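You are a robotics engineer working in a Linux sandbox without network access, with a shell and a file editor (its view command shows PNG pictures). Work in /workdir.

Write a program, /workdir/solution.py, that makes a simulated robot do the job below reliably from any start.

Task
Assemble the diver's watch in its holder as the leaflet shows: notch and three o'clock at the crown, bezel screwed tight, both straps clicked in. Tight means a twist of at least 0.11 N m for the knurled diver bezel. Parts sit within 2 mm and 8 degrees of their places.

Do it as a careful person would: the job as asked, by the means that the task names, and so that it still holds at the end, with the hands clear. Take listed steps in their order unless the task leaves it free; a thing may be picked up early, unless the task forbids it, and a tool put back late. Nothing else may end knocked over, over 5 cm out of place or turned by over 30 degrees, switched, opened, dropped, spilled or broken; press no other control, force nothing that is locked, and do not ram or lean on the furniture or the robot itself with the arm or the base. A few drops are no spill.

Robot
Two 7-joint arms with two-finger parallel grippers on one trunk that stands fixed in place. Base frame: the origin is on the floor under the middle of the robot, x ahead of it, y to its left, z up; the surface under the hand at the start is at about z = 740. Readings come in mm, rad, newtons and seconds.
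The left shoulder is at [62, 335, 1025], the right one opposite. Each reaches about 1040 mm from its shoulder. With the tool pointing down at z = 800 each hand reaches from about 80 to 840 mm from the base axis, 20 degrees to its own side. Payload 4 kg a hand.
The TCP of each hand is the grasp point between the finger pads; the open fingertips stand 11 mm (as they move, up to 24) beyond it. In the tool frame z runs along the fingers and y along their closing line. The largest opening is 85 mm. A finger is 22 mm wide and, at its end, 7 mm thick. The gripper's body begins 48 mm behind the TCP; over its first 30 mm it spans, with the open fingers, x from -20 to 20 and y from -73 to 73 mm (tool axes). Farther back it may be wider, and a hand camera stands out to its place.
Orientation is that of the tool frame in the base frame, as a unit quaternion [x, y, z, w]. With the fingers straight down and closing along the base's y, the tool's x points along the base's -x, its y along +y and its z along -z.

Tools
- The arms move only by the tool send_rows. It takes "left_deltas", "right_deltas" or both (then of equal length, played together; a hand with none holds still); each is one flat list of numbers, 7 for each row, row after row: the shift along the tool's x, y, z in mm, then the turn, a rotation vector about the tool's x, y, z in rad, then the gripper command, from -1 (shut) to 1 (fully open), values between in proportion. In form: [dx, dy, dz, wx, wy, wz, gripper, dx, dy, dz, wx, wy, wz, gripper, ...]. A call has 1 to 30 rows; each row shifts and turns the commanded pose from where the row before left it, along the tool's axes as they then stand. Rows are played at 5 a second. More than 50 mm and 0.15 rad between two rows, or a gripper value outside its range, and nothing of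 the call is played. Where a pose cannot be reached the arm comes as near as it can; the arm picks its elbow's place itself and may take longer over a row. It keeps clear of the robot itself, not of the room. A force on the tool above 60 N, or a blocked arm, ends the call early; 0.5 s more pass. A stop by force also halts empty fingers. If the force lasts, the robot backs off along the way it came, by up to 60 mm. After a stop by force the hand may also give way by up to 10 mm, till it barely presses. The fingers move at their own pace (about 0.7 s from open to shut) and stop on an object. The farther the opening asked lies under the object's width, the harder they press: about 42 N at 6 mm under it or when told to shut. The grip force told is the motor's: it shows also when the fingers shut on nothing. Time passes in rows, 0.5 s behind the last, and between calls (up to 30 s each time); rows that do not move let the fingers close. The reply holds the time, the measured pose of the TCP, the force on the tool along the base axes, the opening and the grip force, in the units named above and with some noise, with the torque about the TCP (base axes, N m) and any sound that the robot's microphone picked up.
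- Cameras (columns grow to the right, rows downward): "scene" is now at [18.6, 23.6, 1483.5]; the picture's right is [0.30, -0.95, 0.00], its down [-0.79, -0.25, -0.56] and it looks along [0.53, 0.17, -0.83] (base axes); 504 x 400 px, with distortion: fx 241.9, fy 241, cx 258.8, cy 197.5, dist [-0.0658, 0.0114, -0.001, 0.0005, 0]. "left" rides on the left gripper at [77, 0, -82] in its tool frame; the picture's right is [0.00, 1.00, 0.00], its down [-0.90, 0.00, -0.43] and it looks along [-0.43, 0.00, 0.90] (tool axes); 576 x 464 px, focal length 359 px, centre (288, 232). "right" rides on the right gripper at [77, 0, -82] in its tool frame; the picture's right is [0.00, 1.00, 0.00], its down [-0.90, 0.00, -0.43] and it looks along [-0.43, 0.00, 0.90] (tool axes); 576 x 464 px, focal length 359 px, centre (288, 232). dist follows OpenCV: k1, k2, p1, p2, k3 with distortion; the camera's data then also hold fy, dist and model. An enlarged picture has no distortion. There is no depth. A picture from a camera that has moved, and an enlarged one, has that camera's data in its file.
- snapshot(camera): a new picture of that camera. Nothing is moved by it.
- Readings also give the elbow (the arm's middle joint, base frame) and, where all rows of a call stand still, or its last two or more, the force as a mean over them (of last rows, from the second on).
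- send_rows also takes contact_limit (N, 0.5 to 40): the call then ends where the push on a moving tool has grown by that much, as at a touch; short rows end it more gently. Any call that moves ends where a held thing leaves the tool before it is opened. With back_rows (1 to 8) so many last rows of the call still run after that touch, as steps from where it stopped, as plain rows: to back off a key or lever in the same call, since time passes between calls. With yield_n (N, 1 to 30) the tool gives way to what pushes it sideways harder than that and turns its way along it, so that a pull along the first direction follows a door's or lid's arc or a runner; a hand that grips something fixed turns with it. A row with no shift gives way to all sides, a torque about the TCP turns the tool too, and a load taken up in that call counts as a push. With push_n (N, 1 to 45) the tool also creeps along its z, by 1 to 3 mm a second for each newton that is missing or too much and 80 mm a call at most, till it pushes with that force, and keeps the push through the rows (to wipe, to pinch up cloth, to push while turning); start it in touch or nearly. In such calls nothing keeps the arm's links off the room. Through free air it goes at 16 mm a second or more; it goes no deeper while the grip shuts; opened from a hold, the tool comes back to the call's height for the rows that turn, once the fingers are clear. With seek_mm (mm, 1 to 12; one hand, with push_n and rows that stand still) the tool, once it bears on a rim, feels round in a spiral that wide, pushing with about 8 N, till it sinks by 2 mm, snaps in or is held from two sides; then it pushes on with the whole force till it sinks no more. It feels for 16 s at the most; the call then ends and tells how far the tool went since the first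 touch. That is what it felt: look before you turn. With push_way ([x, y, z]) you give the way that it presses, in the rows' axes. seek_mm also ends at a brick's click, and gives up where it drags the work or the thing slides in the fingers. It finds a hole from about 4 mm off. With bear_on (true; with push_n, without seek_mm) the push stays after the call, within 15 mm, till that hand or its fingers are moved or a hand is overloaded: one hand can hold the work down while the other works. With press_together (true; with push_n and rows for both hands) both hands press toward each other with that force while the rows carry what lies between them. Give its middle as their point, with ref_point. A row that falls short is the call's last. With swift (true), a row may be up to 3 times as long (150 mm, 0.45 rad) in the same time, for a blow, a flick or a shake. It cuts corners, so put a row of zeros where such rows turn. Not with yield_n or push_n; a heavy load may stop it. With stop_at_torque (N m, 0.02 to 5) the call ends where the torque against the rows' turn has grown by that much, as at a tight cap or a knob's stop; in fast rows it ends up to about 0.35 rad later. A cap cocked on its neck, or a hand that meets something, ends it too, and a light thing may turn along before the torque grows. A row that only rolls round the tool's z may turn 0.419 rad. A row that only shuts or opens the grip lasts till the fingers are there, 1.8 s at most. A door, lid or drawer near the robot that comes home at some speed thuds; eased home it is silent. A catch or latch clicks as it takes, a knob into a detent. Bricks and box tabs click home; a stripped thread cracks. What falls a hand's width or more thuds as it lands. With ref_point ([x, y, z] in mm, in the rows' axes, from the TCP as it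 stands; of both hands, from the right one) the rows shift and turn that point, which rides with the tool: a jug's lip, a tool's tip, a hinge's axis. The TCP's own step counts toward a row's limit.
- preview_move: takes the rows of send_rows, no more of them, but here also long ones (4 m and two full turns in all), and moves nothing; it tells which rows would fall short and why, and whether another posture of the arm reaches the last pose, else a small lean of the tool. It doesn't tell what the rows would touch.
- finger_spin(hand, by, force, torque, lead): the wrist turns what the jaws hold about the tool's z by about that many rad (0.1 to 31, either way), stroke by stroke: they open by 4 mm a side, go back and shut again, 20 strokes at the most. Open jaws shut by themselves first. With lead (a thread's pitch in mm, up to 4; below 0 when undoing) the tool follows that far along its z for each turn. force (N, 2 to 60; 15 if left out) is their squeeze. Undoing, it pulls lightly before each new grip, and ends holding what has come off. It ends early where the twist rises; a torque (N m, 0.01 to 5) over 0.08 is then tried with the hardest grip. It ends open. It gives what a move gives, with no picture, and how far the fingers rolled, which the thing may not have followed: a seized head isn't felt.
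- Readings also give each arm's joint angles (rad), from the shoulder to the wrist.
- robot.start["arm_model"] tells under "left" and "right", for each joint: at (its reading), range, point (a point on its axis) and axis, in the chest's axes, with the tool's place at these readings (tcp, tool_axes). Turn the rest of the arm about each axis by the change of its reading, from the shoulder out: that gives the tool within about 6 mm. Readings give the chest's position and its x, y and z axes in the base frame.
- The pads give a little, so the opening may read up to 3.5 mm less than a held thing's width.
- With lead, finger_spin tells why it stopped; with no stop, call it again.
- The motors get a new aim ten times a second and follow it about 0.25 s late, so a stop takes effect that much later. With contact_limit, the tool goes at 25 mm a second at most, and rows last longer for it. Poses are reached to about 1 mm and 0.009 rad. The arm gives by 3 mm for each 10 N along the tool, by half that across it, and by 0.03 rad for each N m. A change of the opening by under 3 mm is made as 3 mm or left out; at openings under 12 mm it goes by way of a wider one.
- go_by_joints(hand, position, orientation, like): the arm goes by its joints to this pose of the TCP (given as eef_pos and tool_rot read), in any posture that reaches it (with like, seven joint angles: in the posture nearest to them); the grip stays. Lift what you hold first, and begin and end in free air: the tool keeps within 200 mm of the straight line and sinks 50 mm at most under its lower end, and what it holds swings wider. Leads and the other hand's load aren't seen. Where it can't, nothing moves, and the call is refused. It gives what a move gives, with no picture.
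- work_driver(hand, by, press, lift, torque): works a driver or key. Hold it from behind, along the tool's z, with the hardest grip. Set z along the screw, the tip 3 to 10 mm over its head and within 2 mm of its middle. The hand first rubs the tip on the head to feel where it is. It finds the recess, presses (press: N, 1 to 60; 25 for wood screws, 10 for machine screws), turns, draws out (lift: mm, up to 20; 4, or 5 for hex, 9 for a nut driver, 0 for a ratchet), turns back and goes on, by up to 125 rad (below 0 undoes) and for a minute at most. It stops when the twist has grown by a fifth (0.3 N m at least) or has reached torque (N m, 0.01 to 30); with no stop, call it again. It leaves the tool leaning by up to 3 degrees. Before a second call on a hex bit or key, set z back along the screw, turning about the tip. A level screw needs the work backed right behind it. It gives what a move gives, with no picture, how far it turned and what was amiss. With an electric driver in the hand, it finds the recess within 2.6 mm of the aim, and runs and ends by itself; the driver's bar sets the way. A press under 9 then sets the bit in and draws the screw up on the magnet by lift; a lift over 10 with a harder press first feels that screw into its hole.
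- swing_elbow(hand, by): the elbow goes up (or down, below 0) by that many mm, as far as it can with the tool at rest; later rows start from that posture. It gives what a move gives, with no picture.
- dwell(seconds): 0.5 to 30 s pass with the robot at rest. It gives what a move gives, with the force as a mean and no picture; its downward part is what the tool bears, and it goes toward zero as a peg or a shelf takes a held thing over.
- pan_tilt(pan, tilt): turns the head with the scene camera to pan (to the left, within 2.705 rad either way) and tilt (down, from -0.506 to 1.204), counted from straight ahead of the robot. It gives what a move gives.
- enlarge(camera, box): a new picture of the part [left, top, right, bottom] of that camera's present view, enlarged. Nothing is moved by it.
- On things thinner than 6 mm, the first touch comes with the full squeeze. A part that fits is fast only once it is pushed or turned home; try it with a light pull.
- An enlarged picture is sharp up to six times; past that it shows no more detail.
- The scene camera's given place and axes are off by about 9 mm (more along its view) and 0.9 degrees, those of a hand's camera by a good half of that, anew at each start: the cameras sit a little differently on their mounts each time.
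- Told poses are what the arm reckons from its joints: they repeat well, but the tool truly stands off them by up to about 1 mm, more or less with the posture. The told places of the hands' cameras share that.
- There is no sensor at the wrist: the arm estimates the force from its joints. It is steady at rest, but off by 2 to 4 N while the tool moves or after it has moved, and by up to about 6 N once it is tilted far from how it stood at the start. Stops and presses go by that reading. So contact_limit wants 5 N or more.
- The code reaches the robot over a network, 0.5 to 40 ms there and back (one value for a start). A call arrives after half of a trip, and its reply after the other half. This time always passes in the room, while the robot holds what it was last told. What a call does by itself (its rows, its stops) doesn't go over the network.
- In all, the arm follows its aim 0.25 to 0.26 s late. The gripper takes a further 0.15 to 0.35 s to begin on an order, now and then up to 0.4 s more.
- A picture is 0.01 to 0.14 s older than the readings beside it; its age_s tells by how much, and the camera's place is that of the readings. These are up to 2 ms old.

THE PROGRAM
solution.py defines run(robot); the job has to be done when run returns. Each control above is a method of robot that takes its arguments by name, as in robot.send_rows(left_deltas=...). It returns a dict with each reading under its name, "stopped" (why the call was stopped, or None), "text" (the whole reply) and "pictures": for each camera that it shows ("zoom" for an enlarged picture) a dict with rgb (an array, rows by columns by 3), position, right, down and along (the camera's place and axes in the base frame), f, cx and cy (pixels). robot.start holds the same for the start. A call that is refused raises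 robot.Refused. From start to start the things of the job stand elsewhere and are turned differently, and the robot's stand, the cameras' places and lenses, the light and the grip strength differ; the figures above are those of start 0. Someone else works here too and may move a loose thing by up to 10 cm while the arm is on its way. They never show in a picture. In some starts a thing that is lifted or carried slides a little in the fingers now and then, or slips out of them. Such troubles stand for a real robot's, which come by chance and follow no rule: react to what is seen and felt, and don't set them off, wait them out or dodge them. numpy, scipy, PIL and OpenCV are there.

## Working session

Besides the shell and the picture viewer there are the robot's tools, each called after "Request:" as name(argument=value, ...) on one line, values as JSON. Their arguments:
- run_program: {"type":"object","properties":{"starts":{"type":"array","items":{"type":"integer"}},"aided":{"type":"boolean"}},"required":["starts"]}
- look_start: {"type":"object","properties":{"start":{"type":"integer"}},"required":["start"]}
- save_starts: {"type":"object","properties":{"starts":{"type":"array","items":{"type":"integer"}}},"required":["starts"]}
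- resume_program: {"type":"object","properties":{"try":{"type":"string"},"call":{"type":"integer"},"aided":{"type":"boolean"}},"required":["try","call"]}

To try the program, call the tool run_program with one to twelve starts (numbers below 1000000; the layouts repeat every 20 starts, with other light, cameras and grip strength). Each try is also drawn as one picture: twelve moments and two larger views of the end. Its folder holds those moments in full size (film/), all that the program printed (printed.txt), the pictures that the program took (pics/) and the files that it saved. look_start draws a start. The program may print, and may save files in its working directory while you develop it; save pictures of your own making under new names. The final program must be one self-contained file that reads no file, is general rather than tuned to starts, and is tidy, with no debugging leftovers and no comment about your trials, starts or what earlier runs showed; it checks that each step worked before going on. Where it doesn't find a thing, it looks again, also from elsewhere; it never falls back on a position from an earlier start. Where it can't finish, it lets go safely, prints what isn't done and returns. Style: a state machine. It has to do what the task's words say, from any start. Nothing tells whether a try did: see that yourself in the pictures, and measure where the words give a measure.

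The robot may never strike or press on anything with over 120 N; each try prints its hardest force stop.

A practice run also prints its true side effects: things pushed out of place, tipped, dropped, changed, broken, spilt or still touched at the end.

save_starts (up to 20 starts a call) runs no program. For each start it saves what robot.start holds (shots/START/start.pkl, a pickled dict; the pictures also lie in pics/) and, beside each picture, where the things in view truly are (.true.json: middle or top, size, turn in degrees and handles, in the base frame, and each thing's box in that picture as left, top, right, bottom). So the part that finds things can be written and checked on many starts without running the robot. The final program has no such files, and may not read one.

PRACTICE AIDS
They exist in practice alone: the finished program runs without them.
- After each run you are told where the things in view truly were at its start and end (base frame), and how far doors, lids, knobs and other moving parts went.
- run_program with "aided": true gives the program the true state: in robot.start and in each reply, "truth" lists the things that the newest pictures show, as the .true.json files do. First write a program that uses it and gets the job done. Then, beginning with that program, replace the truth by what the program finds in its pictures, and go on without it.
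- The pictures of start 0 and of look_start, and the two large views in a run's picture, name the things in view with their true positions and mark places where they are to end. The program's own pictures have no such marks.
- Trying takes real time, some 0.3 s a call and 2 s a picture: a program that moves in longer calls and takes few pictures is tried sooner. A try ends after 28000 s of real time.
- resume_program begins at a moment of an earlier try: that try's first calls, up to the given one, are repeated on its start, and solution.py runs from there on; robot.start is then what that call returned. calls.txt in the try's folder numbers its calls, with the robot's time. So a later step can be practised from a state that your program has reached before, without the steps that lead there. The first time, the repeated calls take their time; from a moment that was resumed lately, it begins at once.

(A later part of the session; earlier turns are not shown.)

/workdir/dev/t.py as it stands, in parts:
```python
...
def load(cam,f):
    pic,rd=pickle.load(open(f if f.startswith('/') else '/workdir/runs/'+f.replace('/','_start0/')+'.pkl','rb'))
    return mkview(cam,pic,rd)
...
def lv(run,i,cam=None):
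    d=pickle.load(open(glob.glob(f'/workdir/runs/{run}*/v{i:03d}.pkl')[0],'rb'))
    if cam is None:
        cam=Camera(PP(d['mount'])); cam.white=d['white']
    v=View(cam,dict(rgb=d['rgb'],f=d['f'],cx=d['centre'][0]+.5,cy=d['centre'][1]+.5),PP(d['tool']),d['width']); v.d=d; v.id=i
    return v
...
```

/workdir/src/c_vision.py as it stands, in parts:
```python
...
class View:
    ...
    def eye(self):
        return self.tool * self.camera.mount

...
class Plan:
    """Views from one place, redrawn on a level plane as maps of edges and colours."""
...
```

```bash
cd /workdir; head -c 29000 src/e_job.py
```

```text
# ---------------------------------------------------------------- the job

class State(Enum):
    """For each part: FIND, PICK, one way of putting it, CHECK, then perhaps one way of fastening it."""
    FIND_HOLDER = auto()
    CALIBRATE = auto()
    FIND = auto()
    PICK = auto()
    SET_DOWN = auto()
    SLIDE_IN = auto()
    LAY_ON = auto()
    CHECK = auto()
    CENTRE = auto()
    TIGHTEN = auto()
    SQUARE = auto()
    CLICK = auto()
    NEXT = auto()
    REVIEW = auto()
    NUDGE = auto()
    RECOVER = auto()
    GIVE_UP = auto()
    LEAVE = auto()
    END = auto()


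@dataclass(eq=False)
class Step:
    thing: Thing
    seat: tuple                  # where it belongs, in the frame of the case
    hold: tuple                  # where the fingertips take it, in its own frame
    side: float                  # to which side of it the camera stands then
    width: float                 # the opening that holds it
    put: State
    fasten: State = State.NEXT
    proud: float = 0.0           # how far above its seat it rests until it is fastened
    inside: bool = False         # it lies inside the case, where the fingers cannot follow it
    squeeze: float = 2.8         # by how much the fingers are told to close beyond its width


STEPS = [
    Step(CASE, (0, 0, 0), (0, 0, 3), 90, 46.3, State.SET_DOWN),
    Step(RING, (0, 0, 2), (0, 0, 2), 0, 37.7, State.SET_DOWN, inside=True),
    Step(MOVEMENT, (0, 0, 2.2), (0, 0, 2.4), 0, 38, State.SET_DOWN, inside=True),
    Step(CROWN, (19.4, 0, 0.2), (16.15, 0, 1.6), 0, 8.3, State.SLIDE_IN, State.NUDGE),
    Step(DIAL_RING, (0, 0, 7.8), (0, 0, -0.8), 0, 37.7, State.SET_DOWN, inside=True),
    Step(CRYSTAL, (0, 0, 9.9), (0, 0, 0), 0, 38.3, State.SET_DOWN, inside=True),
    Step(BEZEL, (0, 0, 6.9), (0, 0, 1.5), 0, 46.5, State.LAY_ON, State.TIGHTEN, proud=1.5),
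    Step(SHORT_STRAP, (0, 68.5, 2.1), (0, -25.5, -2), 90, 23.4, State.LAY_ON, State.CLICK, proud=1.2, squeeze=5),
    Step(LONG_STRAP, (0, -81.25, 2.1), (0, 38.25, -2), 90, 23.4, State.LAY_ON, State.CLICK, proud=1.2, squeeze=5)]
CROWN_STEP = STEPS[3]
SURVEY_ORDER = [BEZEL, DIAL_RING, RING, CASE, LONG_STRAP, SHORT_STRAP, MOVEMENT, CROWN, CRYSTAL]

OUTLOOKS = [(450, 180, 1200), (380, 250, 1160), (400, 30, 1160), (560, 60, 1160), (560, 280, 1160)]
HOLDER_HEIGHT = 24.0
STAND, BOARD, MAT, RAIL = -5, -15, -24, 2       # what a part may lie on, from the holder's top
LEVELS = (STAND, BOARD, MAT, RAIL, 11)
CLEAR = 23.0                          # fingertips this far above the holder's top pass over everything
RIM = 11.9                            # fingertips this far above it just clear the open case
BEZEL_WIDTH, BEZEL_GRIP = 46.5, 8.6
CROWN_END, CASE_PLAY = 30.3, 1.0
MAX_TROUBLES = 6


class Assembly:
    def __init__(self, robot):
        self.robot, self.arm = robot, Arm(robot)
        self.steps = list(STEPS)
        self.outlooks = itertools.cycle(OUTLOOKS)
        self.overview = None          # the latest wide views
        self.calibrated = False
        self.holder = None            # poses in the base frame
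        self.case = None
        self.part = None
        self.places = {}              # where each part may be, the likeliest first
        self.held = None              # the part's pose in the tool frame while it is held
        self.placed = False           # the part has been let go at its seat
        self.troubles = 0             # what has gone wrong with this part so far
        self.tries = Counter()        # how often each state has been entered for this part

    def run(self, state=State.FIND_HOLDER):
        while state is not State.END:
            self.tries[state] += 1
            try:
                state = getattr(self, state.name.lower())()
            except (Trouble, self.robot.Refused) as trouble:
                print(f"{state.name}, {self.step.thing.name if self.steps else 'watch'}: {trouble}")
                self.troubles += 1
                if state in (State.GIVE_UP, State.LEAVE):
                    state = State.LEAVE if state is State.GIVE_UP else State.END
                else:
                    state = State.GIVE_UP if self.troubles > MAX_TROUBLES else State.RECOVER

    @property
    def step(self):
        return self.steps[0]

    @property
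    def seat(self):
        return (self.case or self.holder) * Pose(self.step.seat)

    @property
    def rest(self):
        """Where the part lies once it is let go, before it is fastened."""
        return self.seat.shifted(UP * self.step.proud)

    @property
    def watch(self):
        """The parts that are in place, with their poses."""
        return [(step.thing, self.case * Pose(step.seat)) for step in STEPS if step not in self.steps]

    # ------------------------------------------------------------ moving and looking

    def travel(self, tips, side):
        """Up, then across to above a point, clear of everything."""
        arm, z = self.arm, max(tips[2], self.holder.p[2] + CLEAR)
        arm.rise_to(self.holder.p[2] + CLEAR - 2)
        if self.held is None:
            arm.opening = 85.0
        arm.cross_to(arm.over([*tips[:2], z], side, 0 if self.held is None else arm.width))

    def views_of(self, point, side, size):
        """Two views of a point. The hand steps aside towards the holder, and stays aside if it holds a part."""
        axes = turn(z=side)
        across = math.copysign(40, (self.holder.p - point) @ axes[:, 1])
        views = []
        for aside in ((-45, across, 0), (0, 0, 0) if self.held is None else (-45, -across, 0)):
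            self.travel(point + axes @ aside, side)
            views.append(self.arm.look(point, size))
        return views

    def look_round(self, things, taken):
        """Take wide views from the next outlook and note where the things may be."""
        self.overview = self.arm.look_down_from(next(self.outlooks))
        self.read_overview(things, taken)

    def read_overview(self, things, taken):
        top = self.holder.p[2] if self.holder else TABLE_Z + HOLDER_HEIGHT
        self.places = survey(self.overview, things, [*self.overview[0].eye.p[:2], top], taken)

    def inspect(self, guess):
        """The part's pose if it lies near a guess, or None."""
        thing = self.step.thing
        if thing.round:
            guess = guess.facing(self.arm.azimuth(guess.p) if self.arm.lean(guess.p) else self.holder.yaw)
        elif thing is CASE:
            guess = guess.facing(self.holder.yaw + wrap(guess.yaw - self.holder.yaw, 180))
        views = self.views_of(guess([0, 0, thing.top]), guess.yaw + self.step.side, 2 * thing.reach + 30)
        found = []
        for level in LEVELS:
            top = on_level(views[-1].eye.p, guess([0, 0, thing.top]), self.holder.p[2] + level + thing.top)
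            start = Pose([*(top + guess.p)[:2] / 2, self.holder.p[2] + level], guess.R)
            found.append(locate(views, thing, start, 20, self.watch))
            if found[-1][1] > 1.3 * thing.sure:
                break
        pose, met = max(found, key=lambda result: result[1])
        if met < thing.sure:
            return None
        level = self.holder.p[2] + min(LEVELS, key=lambda z: abs(self.holder.p[2] + z - pose.p[2]))
        if abs(level - pose.p[2]) < 2 and pose.tilt < 4:
            pose = fit_level(views, thing, Pose([*pose.p[:2], (pose.p[2] + level) / 2], pose.R), self.watch)[0]
        if thing is CASE:
            self.travel(pose([50, 0, 0]), pose.yaw)
            if not hole_is_ahead(self.arm.look(pose([0, 0, 5]), 55), pose):
                pose = pose.facing(pose.yaw + 180)
        return pose

    def measure_case(self, views=None):
        """Find where the case stands in the play that the holder gives it."""
        views = views or self.views_of(self.holder([0, 0, 6]), self.holder.yaw, 75)
        others = self.watch[1:] + ([(self.step.thing, self.rest)] if self.placed and self.case else [])
        pose, met = fit_level(views, CASE, self.case or self.holder, others)
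        free, free_met = fit(views, CASE, pose, (1.5, 1.5, 2.5, 4, 4, 2), others)
        lifted = free_met > 1.25 * met and (free.p[2] - self.holder.p[2] > 2.2 or free.tilt > 3.5)
        if met < CASE.sure or lifted or np.linalg.norm(pose.p - self.holder.p) > 2.5:
            raise Trouble("the case is not seated in the holder")
        self.case = pose

    def measure_hold(self):
        """Look how the part sits in the fingers now."""
        arm, thing = self.arm, self.step.thing
        self.need_hold()
        expected = arm.tool * self.held
        view = arm.look(expected([0, 0, thing.top / 2]), 2 * thing.reach + 22)
        fingertips = Pose(arm.tips, arm.tool.R)
        (pose, met), (slid, slid_met) = (fit([view], thing, expected, doubt, about=fingertips) for doubt in
                                         ((0.3, 0.15, 0.1, 0.3, 1.5, 1), (3, 0.2, 2, 0.5, 8, 5)))
        if slid_met > 1.2 * met:
            pose, met = slid, slid_met
        if met > thing.sure:
            self.held = arm.tool.inverse() * pose

    def need_hold(self):
        if not self.arm.holds:
            raise Trouble("it has slipped out of the fingers")

    def carry_to(self, target):
        """Bring the part above a pose, and return the tool's pose that puts it there."""
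        goal = target * self.held.inverse()
        self.travel(goal([0, 0, tip_length(self.arm.width)]), goal.yaw)
        self.measure_hold()
        return target * self.held.inverse()

    def let_go(self):
        self.need_hold()
        self.arm.open_to(self.step.width + 8)
        self.held, self.placed = None, True
        return State.CHECK

    # ------------------------------------------------------------ getting ready

    def find_holder(self):
        self.arm.park_other_arm()
        self.holder, self.arm.camera.mount = None, self.arm.told_mount
        self.look_round([HOLDER], [])
        if not self.places[HOLDER]:
            raise Trouble("the holder is not in sight")
        self.holder = self.places[HOLDER][0]
        return State.CALIBRATE

    def calibrate(self):
        """Learn how the camera sits on the hand from views of the holder, and the height by touching it."""
        arm, first, sightings = self.arm, self.holder, []
        for side, aside in ((0, (0, 0, 70)), (0, (-60, 45, 45)), (90, (0, 0, 45)), (90, (-50, -45, 110)),
                            (-90, (0, 0, 110)), (-90, (-60, 45, 45)), (-90, (0, 0, 35))):
            self.travel(self.holder.p + turn(z=side) @ aside, side)
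            view = arm.look(self.holder([0, 0, -10]), 125)
            guesses = [search(view, HOLDER, self.holder.shifted(UP * z), 25, 3)[0]
                       for z in ((-8, 0, 8) if len(sightings) < 3 else (0,))]
            seen, met = max((fit([view], HOLDER, guess, (2, 2, 5, 1, 1, 2)) for guess in guesses),
                            key=lambda result: result[1])
            if met > HOLDER.sure:
                sightings.append((view, view.eye, seen))
                self.holder, miss = calibrate(arm.camera, arm.told_mount, first, sightings)
            if not sightings:
                raise Trouble("that is not the holder")
        if len(sightings) < 6 or miss > 0.5:
            raise Trouble("the views of the holder do not agree")
        self.holder = self.holder.level()
        higher = self.touch(self.holder.p + UP * 15, self.holder.yaw, 30) - self.holder.p[2]
        self.holder = self.holder.shifted(UP * higher)
        arm.camera.mount = arm.camera.mount.shifted(-UP * higher)
        arm.camera.white = whiteness(sightings[-1][0], self.holder)
        self.read_overview(SURVEY_ORDER, [(HOLDER, self.holder)])
        self.calibrated, self.troubles = True, 0
        return State.FIND

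    def touch(self, above, side, depth):
        """The height of what the shut fingers meet under a point."""
        arm = self.arm
        self.travel(above, side)
        arm.open_to(0)
        arm.move(arm.over(above, side, 0), step=8)
        if arm.feel(-UP, depth, 5) < 5:
            raise Trouble("the fingers met nothing")
        return arm.tips[2]

    # ------------------------------------------------------------ one part

    def find(self):
        step, self.placed = self.step, False
        for outlooks_left in range(len(OUTLOOKS), -1, -1):
            while self.places[step.thing]:
                self.part = self.inspect(self.places[step.thing].pop(0))
                if self.part:
                    self.places[step.thing].insert(0, self.part)
                    self.placed = step.inside and math.dist(self.part.p[:2], self.seat.p[:2]) < 5
                    return State.CHECK if self.placed else State.PICK
            if outlooks_left:
                left = [other.thing for other in self.steps]
                self.look_round([thing for thing in SURVEY_ORDER if thing in left], [(HOLDER, self.holder), *self.watch])
        print(f"The {step.thing.name} is nowhere to be seen.")
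        return State.GIVE_UP

    def pick(self):
        """Take the part. A round one is taken from another side each time, in case something was in the way."""
        arm, step, part = self.arm, self.step, self.part
        side = part.yaw + step.side + (45 * ((self.tries[State.PICK] - 1) % 4) if step.thing.round else 0)
        if step.thing.round and not step.thing.key:
            part = part.facing(side)
        tips = part(step.hold) - UP * 0.5 * min(self.tries[State.PICK] - 1, 2)
        if part.p[2] < self.holder.p[2] + STAND - 4:
            tips[2] = max(tips[2], part.p[2] + 0.3)
        grip = arm.over(tips, side, step.width)
        self.travel(tips, side)
        arm.open_to(step.width + 9)
        arm.move(grip.shifted(UP * 5), step=5, contact_limit=12)
        arm.land(grip)
        arm.open_to(step.width - step.squeeze)
        if not arm.holds or arm.width > step.width + 2.5:
            raise Trouble("the fingers did not get hold of it")
        held = arm.tool.inverse() * part
        square = turn(x=-math.degrees(math.asin(held.R[1, 2]))) @ held.R
        self.held = Pose(held(step.hold) * [1, 0, 1] - square @ step.hold, square)
        arm.heard = ""
        return step.put

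    def set_down(self):
        """Lower the part as far as the fingers can go with it, and let it drop the rest."""
        arm, step = self.arm, self.step
        goal = self.carry_to(self.seat.shifted(UP * 0.3))
        if step.inside:
            tips = goal([(*at, tip_length(arm.width)) for at in corners(8, arm.width / 2)])
            goal = goal.shifted(UP * max(0, self.holder.p[2] + RIM - tips[:, 2].min()))
        arm.move(goal.shifted(UP * 8), step=6, rest=0)
        arm.land(goal)
        return self.let_go()

    def slide_in(self):
        """Line the crown's stem up with the hole, and push it in until the knob meets the case."""
        arm, outwards, run_up = self.arm, self.case.R[:, 0], 17.5
        goal = self.carry_to(self.seat.shifted(outwards * run_up))
        arm.move(goal.shifted(3 * outwards), step=5, contact_limit=12)
        arm.land(goal, back=outwards)
        arm.feel(-outwards, run_up + 4, 3.5)
        if self.seat.local((arm.tool * self.held).p)[0] > 1.5:
            arm.move(goal.shifted(3 * outwards), step=4)
            raise Trouble("the stem does not go into its hole")
        arm.shift(outwards * ((arm.tool.p - arm.aim.p) @ outwards - 0.5), step=4)
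        return self.let_go()

    def lay_on(self):
        """Lower the part until it bears on the case."""
        arm, step = self.arm, self.step
        goal = self.carry_to(self.seat.shifted(UP * (step.proud + 5)))
        arm.move(goal.shifted(UP * 5), step=6, rest=0)
        arm.land(goal)
        arm.feel(-UP, 9, 3)
        if self.seat.local(arm.tool(self.held(step.hold)))[2] - step.hold[2] > step.proud + 1.2:
            raise Trouble("it catches on the case")
        arm.relax()
        return self.let_go()

    def check(self):
        """Look whether the part has come to rest at its seat."""
        step = self.step
        views = self.views_of((self.seat.p + self.holder.p) / 2 + UP * 6, self.holder.yaw, 70 + math.hypot(*step.seat[:2]))
        self.places[step.thing].insert(0, self.seat)
        try:
            self.measure_case(views)
        finally:
            self.placed = False
        if step.thing is CASE:
            return State.NEXT
        self.part, met = find_near(views, step.thing, self.rest, (1, 0, 0) if step.thing is CROWN else UP, self.watch)
        off = self.rest.inverse() * self.part
        if met < step.thing.sure:
            raise Trouble("it is not at its seat")
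        if step.thing is CROWN:
            self.placed = math.hypot(*off.p[1:]) < 3
        else:
            self.placed = np.linalg.norm(off.p) < (1.8 if step.inside else 2.5) and off.tilt < 3.5 and abs(off.yaw) < 6
        if self.placed:
            return step.fasten
        if step.inside and self.tries[State.CENTRE] < 4:
            self.placed = True
            return State.CENTRE
        raise Trouble("it lies askew")

    def centre(self):
        """Push a part that hangs on the rim towards the middle, so that it drops in."""
        arm, step, off = self.arm, self.step, self.part.p - self.case.p
        side = wrap(math.degrees(math.atan2(off[1], off[0])) + 90 + 45, 180) - 45
        tips = self.case([0, 0, RIM])
        self.travel(tips, side)
        arm.open_to(step.width + 16)
        arm.move(arm.over(tips + UP * 5, side, step.width), step=5, contact_limit=12)
        arm.land(arm.over(tips, side, step.width))
        arm.open_to(step.width)
        arm.open_to(step.width + 8)
        return State.CHECK

    def tighten(self):
        """Screw the bezel down in strokes that keep clear of the crown, until it takes a firm twist."""
        arm, step, tips = self.arm, self.step, self.case([0, 0, BEZEL_GRIP])
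        start, end = (arm.over(tips, self.holder.yaw + swing, step.width) for swing in (48, -48))
        self.travel(tips, bearing(start))
        snug = False
        for _ in range(24):
            arm.open_to(step.width + 8)
            arm.land(start, within=0.5)
            if not snug:
                arm.open_to(step.width - step.squeeze - 0.7)
                snug = arm.move(end, turn_step=5.7, may_stop=True, stop_at_torque=0.2)
                continue
            arm.open_to(step.width - 10)
            idle = arm.twist
            for angle in range(3, 96, 3):
                arm.move(Pose(start.p, turn(z=-angle) @ start.R), rest=2)
                if arm.twist - idle > 0.3:
                    arm.move(Pose(start.p, turn(z=4.5 - angle) @ start.R))
                    arm.open_to(step.width + 8)
                    return State.SQUARE
            snug = False
        raise Trouble("the bezel does not get tight")

    def square(self):
        """Turn the watch back to the middle of the play that the holder gives it."""
        arm = self.arm
        self.measure_case()
        off = wrap(self.case.yaw - self.holder.yaw)
        if abs(off) < 0.7 or self.tries[State.SQUARE] > 3:
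            return State.NEXT if self.steps else State.NUDGE
        tips = self.case([0, 0, BEZEL_GRIP])
        arm.open_to(BEZEL_WIDTH + 8)
        arm.land(arm.over(tips, self.holder.yaw + off, BEZEL_WIDTH))
        arm.open_to(BEZEL_WIDTH - 3)
        arm.move(Pose(arm.aim.p, turn(z=-off) @ arm.aim.R))
        arm.open_to(BEZEL_WIDTH + 8)
        return State.SQUARE

    def click(self):
        """Press the strap's end down between the lugs, leaning on the bezel so that the case cannot tip."""
        arm, side = self.arm, self.case.yaw + 90
        outwards = self.case.R[:, 1] * np.sign(self.step.seat[1])
        above, slant = self.case.p + outwards * 35.2 + UP * 9.5, 0.35 + 0.1 * min(self.tries[State.CLICK], 3)
        self.travel(above, side)
        arm.open_to(0)
        arm.land(arm.over(above, side, 0))
        arm.move(rest=2)
        idle, push = arm.force, np.zeros(3)
        for _ in range(18):
            if "snap" in arm.heard or push[2] > 46:
                break
            inwards = np.clip((max(5, slant * (push[2] + 4)) - push @ outwards) / 1.5, -2, 3)
            arm.shift(-UP * SMALL_STEP - outwards * inwards, rest=2)
            push = arm.force - idle
        arm.move(Pose(arm.tool.p + outwards, arm.aim.R), step=4)
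        if "snap" not in arm.heard:
            self.placed = False
            raise Trouble("it does not click in")
        self.measure_case()
        return State.NEXT

    def next(self):
        self.steps.pop(0)
        self.placed, self.troubles, self.tries = False, 0, Counter()
        return State.FIND if self.steps else State.SQUARE

    # ------------------------------------------------------------ the whole watch

    def nudge(self):
        """Push the crown home with the edge of the shut fingers, and draw back slowly so that it does not sag."""
        arm, outwards = self.arm, self.case.R[:, 0]
        home = self.case([CROWN_END + 11, 0, 2])
        self.travel(home + 14 * outwards, self.case.yaw)
        arm.open_to(0)
        goal = arm.over(home, self.case.yaw, 0)
        arm.move(goal.shifted(14 * outwards), step=5, contact_limit=12)
        arm.move(goal.shifted(3 * outwards), step=2.5)
        arm.feel(-outwards, 14, 5)
        out = self.holder.local(arm.tips)[0] - 11 - CROWN_END + CASE_PLAY
        arm.move(goal.shifted(3 * outwards), step=0.4, rest=2)
        if out < -3:
            self.steps, self.placed = self.steps or [CROWN_STEP], False
            raise Trouble("the crown is not in the case")
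        if out > 1.5:
            raise Trouble("the crown does not go home")
        self.measure_case()
        return State.NEXT if self.steps else State.REVIEW

    def review(self):
        """Nothing holds the crown in, so look whether it has stayed."""
        views = self.views_of(self.holder([10, 0, 6]), self.holder.yaw, 80)
        self.measure_case(views)
        others = dict(self.watch)
        seat = others.pop(CROWN)
        crown, met = find_near(views, CROWN, seat, (1, 0, 0), others.items())
        if met < CROWN.sure or np.linalg.norm(crown.p - seat.p) > 1.5:
            raise Trouble("the crown is not at its seat")
        print("The watch is assembled.")
        return State.LEAVE

    # ------------------------------------------------------------ trouble and ending

    def recover(self):
        """Get the hand free, and choose where to take up the work again."""
        arm = self.arm
        arm.relax()
        if not self.calibrated:
            return State.FIND_HOLDER
        if not self.steps:
            return State.NUDGE
        if self.held is not None and arm.holds:
            if self.case:
                self.measure_case()
            return self.step.put
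        if self.held is not None:
            self.places[self.step.thing].insert(0, (arm.tool * self.held).level())
            self.held = None
        arm.open_to(max(arm.opening, self.step.width + 8))
        return State.CHECK if self.placed else State.FIND

    def give_up(self):
        """Put back what the hand holds."""
        arm = self.arm
        print("Not done:", ", ".join(step.thing.name for step in self.steps) or "the last look at the crown")
        arm.relax()
        if self.held is not None and arm.holds:
            arm.move(self.carry_to(self.part), step=4, may_stop=True, contact_limit=8)
        return State.LEAVE

    def leave(self):
        arm = self.arm
        arm.open_to(max(arm.opening, arm.width + 8))
        arm.rise_to(TABLE_Z + 170)
        return State.END


def run(robot):
    Assembly(robot).run()
```

```bash
cd /workdir; tail -c +29001 src/e_job.py; cat src/z_debug.py; cat dev/build.sh dev/res.py dev/lg.sh
```

```text
# ======== development only ========
import pickle as _pk, time as _time, traceback as _tb
np.set_printoptions(suppress=True, precision=2, linewidth=200)
_D = dict(job=None, n=0, views=0, state="", log=open("log.txt", "w"), truth={})
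def _log(*a):
    print(*a, file=_D["log"], flush=True)
def _ps(p): return "%s yaw %.1f tilt %.1f" % (p.p, p.yaw, p.tilt)
def _rel(p):
    j = _D["job"]
    return _ps(j.holder.inverse() * p) if j and j.holder else _ps(p)
_call = Arm.call
def _dcall(self, control, **k):
    r = _call(self, control, **k); _D["n"] += 1
    extra = [x for x in r["text"].splitlines() if x.startswith(("heard", "stopped"))]
    if extra: _log("      !", _D["n"], control, [x[:110] for x in extra])
    if control == "send_rows" and _D["state"] in ("CLICK", "TIGHTEN", "SLIDE_IN", "LAY_ON", "CENTRE", "SQUARE", "NUDGE") and _D["job"].holder:
        h = _D["job"].holder
        _log("      .", _D["n"], "tips", h.local(self.tips), "b %.1f" % wrap(self.tool.yaw - h.yaw), "F", self.force @ h.R, "Mz", self.twist, "w", self.width, self.reading["left_grip_force"])
    if "left_elbow" in r and r["left_elbow"][1] > _D.get("elbow", 300) + 10:
        _D["elbow"] = r["left_elbow"][1]; _log("      elbow", r["left_elbow"], self.tool.p, r["left_joint angles"])
    for t in r.get("truth", []):
        if any(w in t["name"] for w in ("diver", "casing", "dial movement", "orange dial", "parts board")):
            v = (t["centre"], t["yaw"], t["tilt"], t["foot_top_z"])
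            if _D["truth"].get(t["name"]) != v:
                _D["truth"][t["name"]] = v; _log("      T", t["name"], *v)
    return r
Arm.call = _dcall
_picture = Arm.picture
def _dpicture(self, *a):
    v = _picture(self, *a); _D["views"] += 1; v.id = _D["views"]
    j = _D["job"]; P = lambda p: None if p is None else (p.p, p.R)
    _pk.dump(dict(rgb=v.rgb, f=v.f, centre=v.centre, tool=P(v.tool), width=v.width, mount=P(v.camera.mount), white=v.camera.white,
                  state=_D["state"], step=len(STEPS) - len(j.steps), holder=P(j.holder), case=P(j.case), held=P(j.held), part=P(j.part), truth=dict(_D["truth"])),
             open("v%03d.pkl" % v.id, "wb"))
    return v
Arm.picture = _dpicture
_fit = fit
def fit(views, thing, pose, doubt, others=(), about=None):
    p, met = _fit(views, thing, pose, doubt, others, about)
    d = (about or pose).inverse() * p * pose.inverse() * (about or pose)
    _log("    fit", thing.name, [v.id for v in views], _rel(p), "met %.2f" % met, "moved", d.p, Rotation.from_matrix(d.R).as_rotvec(degrees=True))
    _pk.dump((thing.name, [v.id for v in views], (p.p, p.R), met, (pose.p, pose.R), doubt, [(t.name, (q.p, q.R)) for t, q in others], about and (about.p, about.R), _D["state"]), open("fits.pkl", "ab"))
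    return p, met
_search = search
def search(view, thing, guess, span, swing):
    p, s = _search(view, thing, guess, span, swing)
    _log("    search", thing.name, view.id, _rel(p), "score %.2f" % s)
    return p, s
_calibrate = calibrate
def calibrate(camera, told, holder, sightings):
    h, miss = _calibrate(camera, told, holder, sightings)
    d = told.inverse() * camera.mount
    _log("    cal", d.p, Rotation.from_matrix(d.R).as_rotvec(degrees=True), _ps(h), "miss %.2f" % miss)
    return h, miss
_pose_at = Plan.pose_at
def _dpose_at(self, thing, scores, yaws):
    p = _pose_at(self, thing, scores, yaws); p.score = float(scores.max()); return p
Plan.pose_at = _dpose_at
_survey = survey
def survey(views, things, middle, taken):
    r = _survey(views, things, middle, taken)
    for t, ps_ in r.items(): _log("    survey", t.name, [(*np.round(p.p[:2]).tolist(), round(p.yaw), round(p.score, 2)) for p in ps_])
    return r
_land = Arm.land
def _dland(self, goal, *a, **k):
    n = _D["n"]
    try: _land(self, goal, *a, **k)
    finally:
        t = [0, 0, tip_length(self.width)]
        _log("    land", _D["n"] - n, self.tool(t) - goal(t), "F", self.force)
Arm.land = _dland
_P = lambda p: None if p is None else (p.p, p.R)
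_Q = lambda p: None if p is None else Pose(*p)
def _snap(j, name):
    a = j.arm
    _pk.dump(dict(n=_D["n"], state=name, step=len(STEPS) - len(j.steps), holder=_P(j.holder), case=_P(j.case), part=_P(j.part), held=_P(j.held), placed=j.placed,
                  places={t.name: [_P(p) for p in ps] for t, ps in j.places.items()}, aim=_P(a.aim), opening=a.opening, shoulder=a.shoulder, told=_P(a.told_mount), mount=_P(a.camera.mount),
                  white=a.camera.white, frame=a.frame, focus=a.focus, centre=a.centre, heard=a.heard, tries={k.name: v for k, v in j.tries.items() if k.name != name}), open("snap.pkl", "ab"))
def _restore(robot, d):
    _init = Arm.__init__
    def init(a, robot):
        a.robot, a.reading, a.heard = robot, robot.start, d["heard"]
        a.aim, a.opening, a.shoulder, a.told_mount = _Q(d["aim"]) or a.tool, d["opening"], d["shoulder"], _Q(d["told"])
        a.camera = Camera(_Q(d["mount"])); a.camera.white = d["white"]; a.frame, a.focus, a.centre = d["frame"], d["focus"], d["centre"]
    Arm.__init__ = init
    j = Assembly(robot); _D["n"] = d["n"]; _D["job"] = j
    j.steps = STEPS[d["step"]:]; j.calibrated = True
    j.holder, j.case, j.part, j.held, j.placed = _Q(d["holder"]), _Q(d["case"]), _Q(d["part"]), _Q(d["held"]), d["placed"]
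    by = {t.name: t for t in SURVEY_ORDER + [HOLDER]}
    j.places = {by[k]: [_Q(p) for p in v] for k, v in d["places"].items()}
    j.tries = Counter({State[k]: v for k, v in d["tries"].items()})
    return j
def _resume(b):
    import base64
    d = _D["snap"] = _pk.loads(base64.b64decode(b))
    return lambda robot: _restore(robot, d).run(State[d["state"]])
def _wrap(name):
    f = getattr(Assembly, name.lower())
    def g(self):
        _D["job"], _D["state"] = self, name
        _snap(self, name)
        if _D.get("stop") == (name, len(STEPS) - len(self.steps)): return State.END
        _log("%s %s  call %d t %.0f cpu %.0f w %.1f/%.1f" % (name, self.step.thing.name if self.steps else "", _D["n"], self.arm.reading["time_s"], _time.process_time(), self.arm.width, self.arm.reading["left_grip_force"]),
             ("holder " + _ps(self.holder)) if name == "FIND" and len(self.steps) == 9 else "")
        try: return f(self)
        except Exception as e:
            _log("  TROUBLE", repr(e)); raise
    setattr(Assembly, name.lower(), g)
for _s in State:
    if hasattr(Assembly, _s.name.lower()): _wrap(_s.name)
#!/bin/bash
cd /workdir
if [ "$1" = final ]; then cat src/[a-e]_*.py > solution.py; else cat src/[a-e]_*.py src/z_debug.py > solution.py; [ -n "$1" ] && echo "$1" >> solution.py; fi
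python3 -m py_compile solution.py && wc -l solution.py
# usage: res.py RUN STATE STEP [nth] : prints the line to append, and the call to stderr
import sys,pickle,glob,base64
run,state,step=sys.argv[1:4]; nth=int(sys.argv[4]) if len(sys.argv)>4 else 0
out=[]
with open(glob.glob(f'/workdir/runs/{run}*/snap.pkl')[0],'rb') as f:
    while True:
        try: out.append(pickle.load(f))
        except EOFError: break
d=[x for x in out if x['state']==state and x['step']==int(step)][nth]
print('call',d['n'],file=sys.stderr)
print('run = _resume(%r)'%base64.b64encode(pickle.dumps(d)).decode())
#!/bin/bash
# usage: lg.sh run from to
grep -v "search\|survey\| cal \|fit holder" /workdir/runs/$1*/log.txt | awk "/$2/{f=1} f&&/$3/{exit} f" | cut -c1-${4:-170} | sed 's/  */ /g'
```

```bash
cd /workdir; ls runs | tail -30; ls runs/035_start8 | head -20; ls shots | head -30; cat dev/t.py; cat dev/mont.py; ls shots/0 shots/0/pics; python3 -c "
import json
d=json.load(open('shots/0/pics/000_scene.true.json'))
for t in (d if isinstance(d,list) else d.get('things',d)): print(t)
" | cut -c1-420
```

```text
024_start0
025_start1
026_start1
026_start13
026_start6
027_start0
028_start0
029_start0
030_start21
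030_start22
030_start23
030_start24
030_start25
030_start26
030_start27
030_start28
030_start29
030_start30
031_start0
032_start0
032_start3
033_start0
034_start0
035_start10
035_start2
035_start3
035_start4
035_start5
035_start8
036_start8
calls.txt
film
film.png
fits.pkl
log.txt
pics
printed.txt
snap.pkl
solution.py
v001.pkl
v002.pkl
v003.pkl
v004.pkl
v005.pkl
v006.pkl
v007.pkl
v008.pkl
v009.pkl
v010.pkl
v011.pkl
0
1
10
11
12
13
14
15
16
17
18
19
2
3
4
5
6
7
8
9
import sys,pickle,glob,time
for f in sorted(glob.glob('/workdir/src/[a-c]_*.py')): exec(compile(open(f).read(),f,'exec'))
np.set_printoptions(suppress=True,precision=2,linewidth=200)
M0=np.array([[0,-0.903,-0.431],[1,0,0],[0,-0.431,0.903]]); M0=Rotation.from_matrix(M0).as_matrix()
def camera0(cal=True):
    c=np.array([-6.552,2.876,6.963,0.017,-0.433,-0.203])
    m=Pose([76.9,0,-81.5],M0)
    return Camera(m.changed(c) if cal else m)
def mkview(cam,pic,rd):
    C=Rotation.from_matrix(np.c_[pic['right'],pic['down'],pic['along']]).as_matrix()
    return View(cam,pic,Pose(rd.get('left_eef_pos',pic['position']-C@M0.T@[76.9,0,-81.5]),C@M0.T),rd.get('left_width',85))
def load(cam,f):
    pic,rd=pickle.load(open(f if f.startswith('/') else '/workdir/runs/'+f.replace('/','_start0/')+'.pkl','rb'))
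    return mkview(cam,pic,rd)
def draw(v,items,s=1.5,text=''):
    im=cv2.resize(v.rgb[...,::-1].copy(),None,fx=s,fy=s,interpolation=cv2.INTER_CUBIC)
    for it in items:
        th,pose=it[:2]
        P,T=v.edges(th,pose,0.7,it[2] if len(it)>2 else ())
        for u in (v.project(P)+.5)*s-.5: cv2.circle(im,tuple(np.rint(u*8).astype(int)),7,(0,0,255),-1,cv2.LINE_AA,3)
    cv2.putText(im,text,(5,16),0,0.55,(0,255,255),1,cv2.LINE_AA)
    return im
def sheet(ims,cols,out='/tmp/m.png'):
    ims=list(ims); ims+=[ims[0]*0]*(-len(ims)%cols)
    cv2.imwrite(out,np.vstack([np.hstack(ims[i:i+cols]) for i in range(0,len(ims),cols)]))
def ps(p): return '%s yaw %.2f tilt %.2f'%(p.p,p.yaw,p.tilt)
NAMES={'steel diver case':CASE,'notched casing ring':RING,'blue dial movement':MOVEMENT,'stemmed diver crown':CROWN,'orange dial ring':DIAL_RING,'thick diver crystal':CRYSTAL,'knurled diver bezel':BEZEL,'short diver strap':SHORT_STRAP,'long diver strap':LONG_STRAP}
def rect(v,pose,x0,x1,y0,y1,z,px=0.05,step=1,text=''):
    X,Y=np.meshgrid(np.arange(x0,x1,px)+px/2,np.arange(y1,y0,-px)-px/2)
    uv=v.project(pose(np.dstack([X,Y,X*0+z]))).astype(np.float32)
    im=cv2.remap(v.rgb[...,::-1].copy(),uv,None,cv2.INTER_CUBIC)
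    for x in np.arange(np.ceil(x0/step)*step,x1,step):
        u=int((x-x0)/px); cv2.line(im,(u,0),(u,10 if x%5 else 22),(0,0,255),1)
        if x%5==0: cv2.putText(im,'%g'%x,(u+2,32),0,0.45,(0,0,255),1,cv2.LINE_AA)
    for y in np.arange(np.ceil(y0/step)*step,y1,step):
        u=int((y1-y)/px); cv2.line(im,(0,u),(10 if y%5 else 22,u),(0,0,255),1)
        if y%5==0: cv2.putText(im,'%g'%y,(24,u+4),0,0.45,(0,0,255),1,cv2.LINE_AA)
    cv2.putText(im,text,(60,im.shape[0]-8),0,0.5,(0,255,255),1,cv2.LINE_AA)
    return im
PP=lambda x: None if x is None else Pose(*x)
def lv(run,i,cam=None):
    d=pickle.load(open(glob.glob(f'/workdir/runs/{run}*/v{i:03d}.pkl')[0],'rb'))
    if cam is None:
        cam=Camera(PP(d['mount'])); cam.white=d['white']
    v=View(cam,dict(rgb=d['rgb'],f=d['f'],cx=d['centre'][0]+.5,cy=d['centre'][1]+.5),PP(d['tool']),d['width']); v.d=d; v.id=i
    return v
def fits(run):
    out=[]
    with open(glob.glob(f'/workdir/runs/{run}*/fits.pkl')[0],'rb') as f:
        while True:
            try: out.append(pickle.load(f))
            except EOFError: return out
BY={t.name:t for t in (HOLDER,*NAMES.values())}
def escore(groups,thing,sig=0.15):
    tot=n=0
    for g in groups:
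        vs,pose=g[:2]
        for v in vs:
            P,T=v.edges(thing,pose,0.7,g[2] if len(g)>2 else ())
            if len(P)==0: continue
            s,o,_=edge_profiles(v,pose,P,T); tot+=(s*np.exp(-0.5*(o/sig)**2)).max(1).sum(); n+=len(P)
    return tot/n
def tune(make,par,groups,rounds=2,doubt=(.5,.5,.5,.3,.3,1),steps=(-.6,-.3,-.12,.12,.3,.6),fixed=()):
    for r in range(rounds):
        th=make(**par)
        for g in groups: g[1]=fit(g[0],th,g[1],doubt,g[2] if len(g)>2 else ())[0]
        best=escore(groups,th)
        for k in par:
            if k in fixed: continue
            x0=par[k]
            for d in steps:
                q=dict(par); q[k]=round(x0+d/(r+1)**.5,2); s=escore(groups,make(**q))
                if s>best: best,par=s,q
        print(r,'%.3f'%best,par,[ps(g[1]) for g in groups[:2]],flush=True)
    return par
import cv2,numpy as np,sys
def mont(files,cols,out,scale=1.0,flip=False,label=True):
    ims=[]
    for f in files:
        a=cv2.imread(f) if isinstance(f,str) else f
        if a is None: a=np.zeros((464,576,3),np.uint8)
        if flip: a=a[::-1,::-1].copy()
        if scale!=1: a=cv2.resize(a,None,fx=scale,fy=scale,interpolation=cv2.INTER_AREA if scale<1 else cv2.INTER_CUBIC)
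        if label and isinstance(f,str): cv2.putText(a,f.split('/')[-1][:-4],(4,14),0,0.5,(0,255,255),1,cv2.LINE_AA)
        ims.append(a)
    H=max(a.shape[0] for a in ims);W=max(a.shape[1] for a in ims)
    rows=(len(ims)+cols-1)//cols
    g=np.zeros((rows*H,cols*W,3),np.uint8)
    for i,a in enumerate(ims): g[i//cols*H:i//cols*H+a.shape[0],i%cols*W:i%cols*W+a.shape[1]]=a
    cv2.imwrite(out,g)
if __name__=='__main__':
    mont(sys.argv[5:],int(sys.argv[2]),sys.argv[1],float(sys.argv[3]),sys.argv[4]=='f')
shots/0:
pics
start.pkl

shots/0/pics:
000_left.json
000_left.png
000_left.true.json
000_right.json
000_right.png
000_right.true.json
000_scene.json
000_scene.png
000_scene.true.json
{'name': 'steel diver case', 'centre': [610.0, 238.0, 765.0], 'size': [47.0, 60.0, 12.0], 'yaw': -101.0, 'tilt': 0, 'foot_top_z': [759.0, 770.0], 'box': [243, 163, 258, 177]}
{'name': 'notched casing ring', 'centre': [586.0, 318.0, 761.0], 'size': [38.0, 38.0, 5.0], 'yaw': -101.0, 'tilt': 0, 'foot_top_z': [759.0, 764.0], 'box': [224, 166, 234, 174]}
{'name': 'blue dial movement', 'centre': [518.0, 255.0, 763.0], 'size': [38.0, 38.0, 7.0], 'yaw': -101.0, 'tilt': 0, 'foot_top_z': [759.0, 766.0], 'box': [232, 182, 243, 190]}
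{'name': 'stemmed diver crown', 'centre': [607.0, 64.0, 763.0], 'size': [22.0, 9.0, 9.0], 'yaw': -99.0, 'tilt': 0, 'foot_top_z': [759.0, 767.0]}
{'name': 'orange dial ring', 'centre': [478.0, 338.0, 760.0], 'size': [38.0, 38.0, 2.0], 'yaw': -101.0, 'tilt': 0, 'foot_top_z': [759.0, 761.0]}
{'name': 'knurled diver bezel', 'centre': [595.0, -12.0, 763.0], 'size': [46.0, 46.0, 7.0], 'yaw': -99.0, 'tilt': 0, 'foot_top_z': [759.0, 766.0], 'box': [307, 183, 320, 194]}
{'name': 'short diver strap', 'centre': [470.0, 81.0, 762.0], 'size': [24.0, 89.0, 5.0], 'yaw': -99.0, 'tilt': 0, 'foot_top_z': [759.0, 764.0], 'box': [272, 198, 289, 221]}
{'name': 'long diver strap', 'centre': [456.0, 10.0, 761.0], 'size': [24.0, 114.0, 4.0], 'yaw': -99.0, 'tilt': 0, 'foot_top_z': [759.0, 763.0], 'box': [292, 204, 309, 232]}
{'name': 'case parts board', 'centre': [530.0, 290.0, 750.0], 'size': [150.0, 270.0, 21.0], 'yaw': -101.0, 'tilt': 0, 'foot_top_z': [740.0, 761.0], 'box': [194, 155, 265, 220]}
{'name': 'strap parts board', 'centre': [507.0, 38.0, 752.0], 'size': [150.0, 270.0, 25.0], 'yaw': -99.0, 'tilt': 0, 'foot_top_z': [740.0, 765.0], 'box': [259, 173, 326, 247]}
{'name': 'clock battery', 'centre': [407.0, -227.0, 761.0], 'size': [50.0, 14.0, 14.0], 'yaw': -90.0, 'tilt': 0, 'foot_top_z': [754.0, 768.0], 'box': [361, 245, 378, 255]}
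{'name': 'blue dial pan', 'centre': [570.0, -330.0, 760.0], 'size': [128.0, 128.0, 28.0], 'yaw': -90.0, 'tilt': 0, 'foot_top_z': [746.0, 774.0], 'box': [382, 198, 423, 234]}
{'name': 'rubber shaft washer', 'centre': [407.0, -305.0, 760.0], 'size': [21.0, 21.0, 2.0], 'yaw': -90.0, 'tilt': 0, 'foot_top_z': [759.0, 761.0], 'box': [391, 253, 398, 260]}
{'name': 'dial rest', 'centre': [570.0, -330.0, 746.0], 'size': [72.0, 72.0, 12.0], 'yaw': -90.0, 'tilt': 0, 'foot_top_z': [740.0, 752.0]}
{'name': 'leaflet', 'centre': [833.0, 199.0, 873.0], 'size': [420.0, 193.0, 265.0], 'yaw': -95.0, 'tilt': 0, 'foot_top_z': [740.0, 1005.0], 'box': [223, 65, 341, 167]}
{'name': 'washer board', 'centre': [407.0, -315.0, 750.0], 'size': [260.0, 100.0, 21.0], 'yaw': -90.0, 'tilt': 0, 'foot_top_z': [740.0, 761.0], 'box': [352, 234, 440, 288]}
```

```bash
cd /workdir; cat > /tmp/a.py <<'E'
exec(open('/workdir/dev/t.py').read())
ims=[]
for run in ('035_start2','035_start8'):
    vs=[lv(run,i) for i in range(1,7)]
    p=Plan(vs,[*vs[0].eye.p[:2],749],300,0.45)
    ims.append(np.uint8(np.clip(p.image,0,255))[...,::-1][::-1])
cv2.imwrite('/tmp/m.png',ims[0]); cv2.imwrite('/tmp/m2.png',ims[1]); print(ims[0].shape)
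E
python3 /tmp/a.py; cat runs/035_start8/printed.txt | head -30
```

```text
(1333, 1333, 3)
SET_DOWN, dial ring: stopped in row 5 (left hand): the held thing left the tool; the commanded pose is now the measured one
PICK, dial ring: the fingers did not get hold of it
PICK, dial ring: the fingers did not get hold of it
PICK, dial ring: the fingers did not get hold of it
PICK, dial ring: the fingers did not get hold of it
PICK, dial ring: the fingers did not get hold of it
PICK, dial ring: the fingers did not get hold of it
Not done: dial ring, crystal, bezel, short strap, long strap
```

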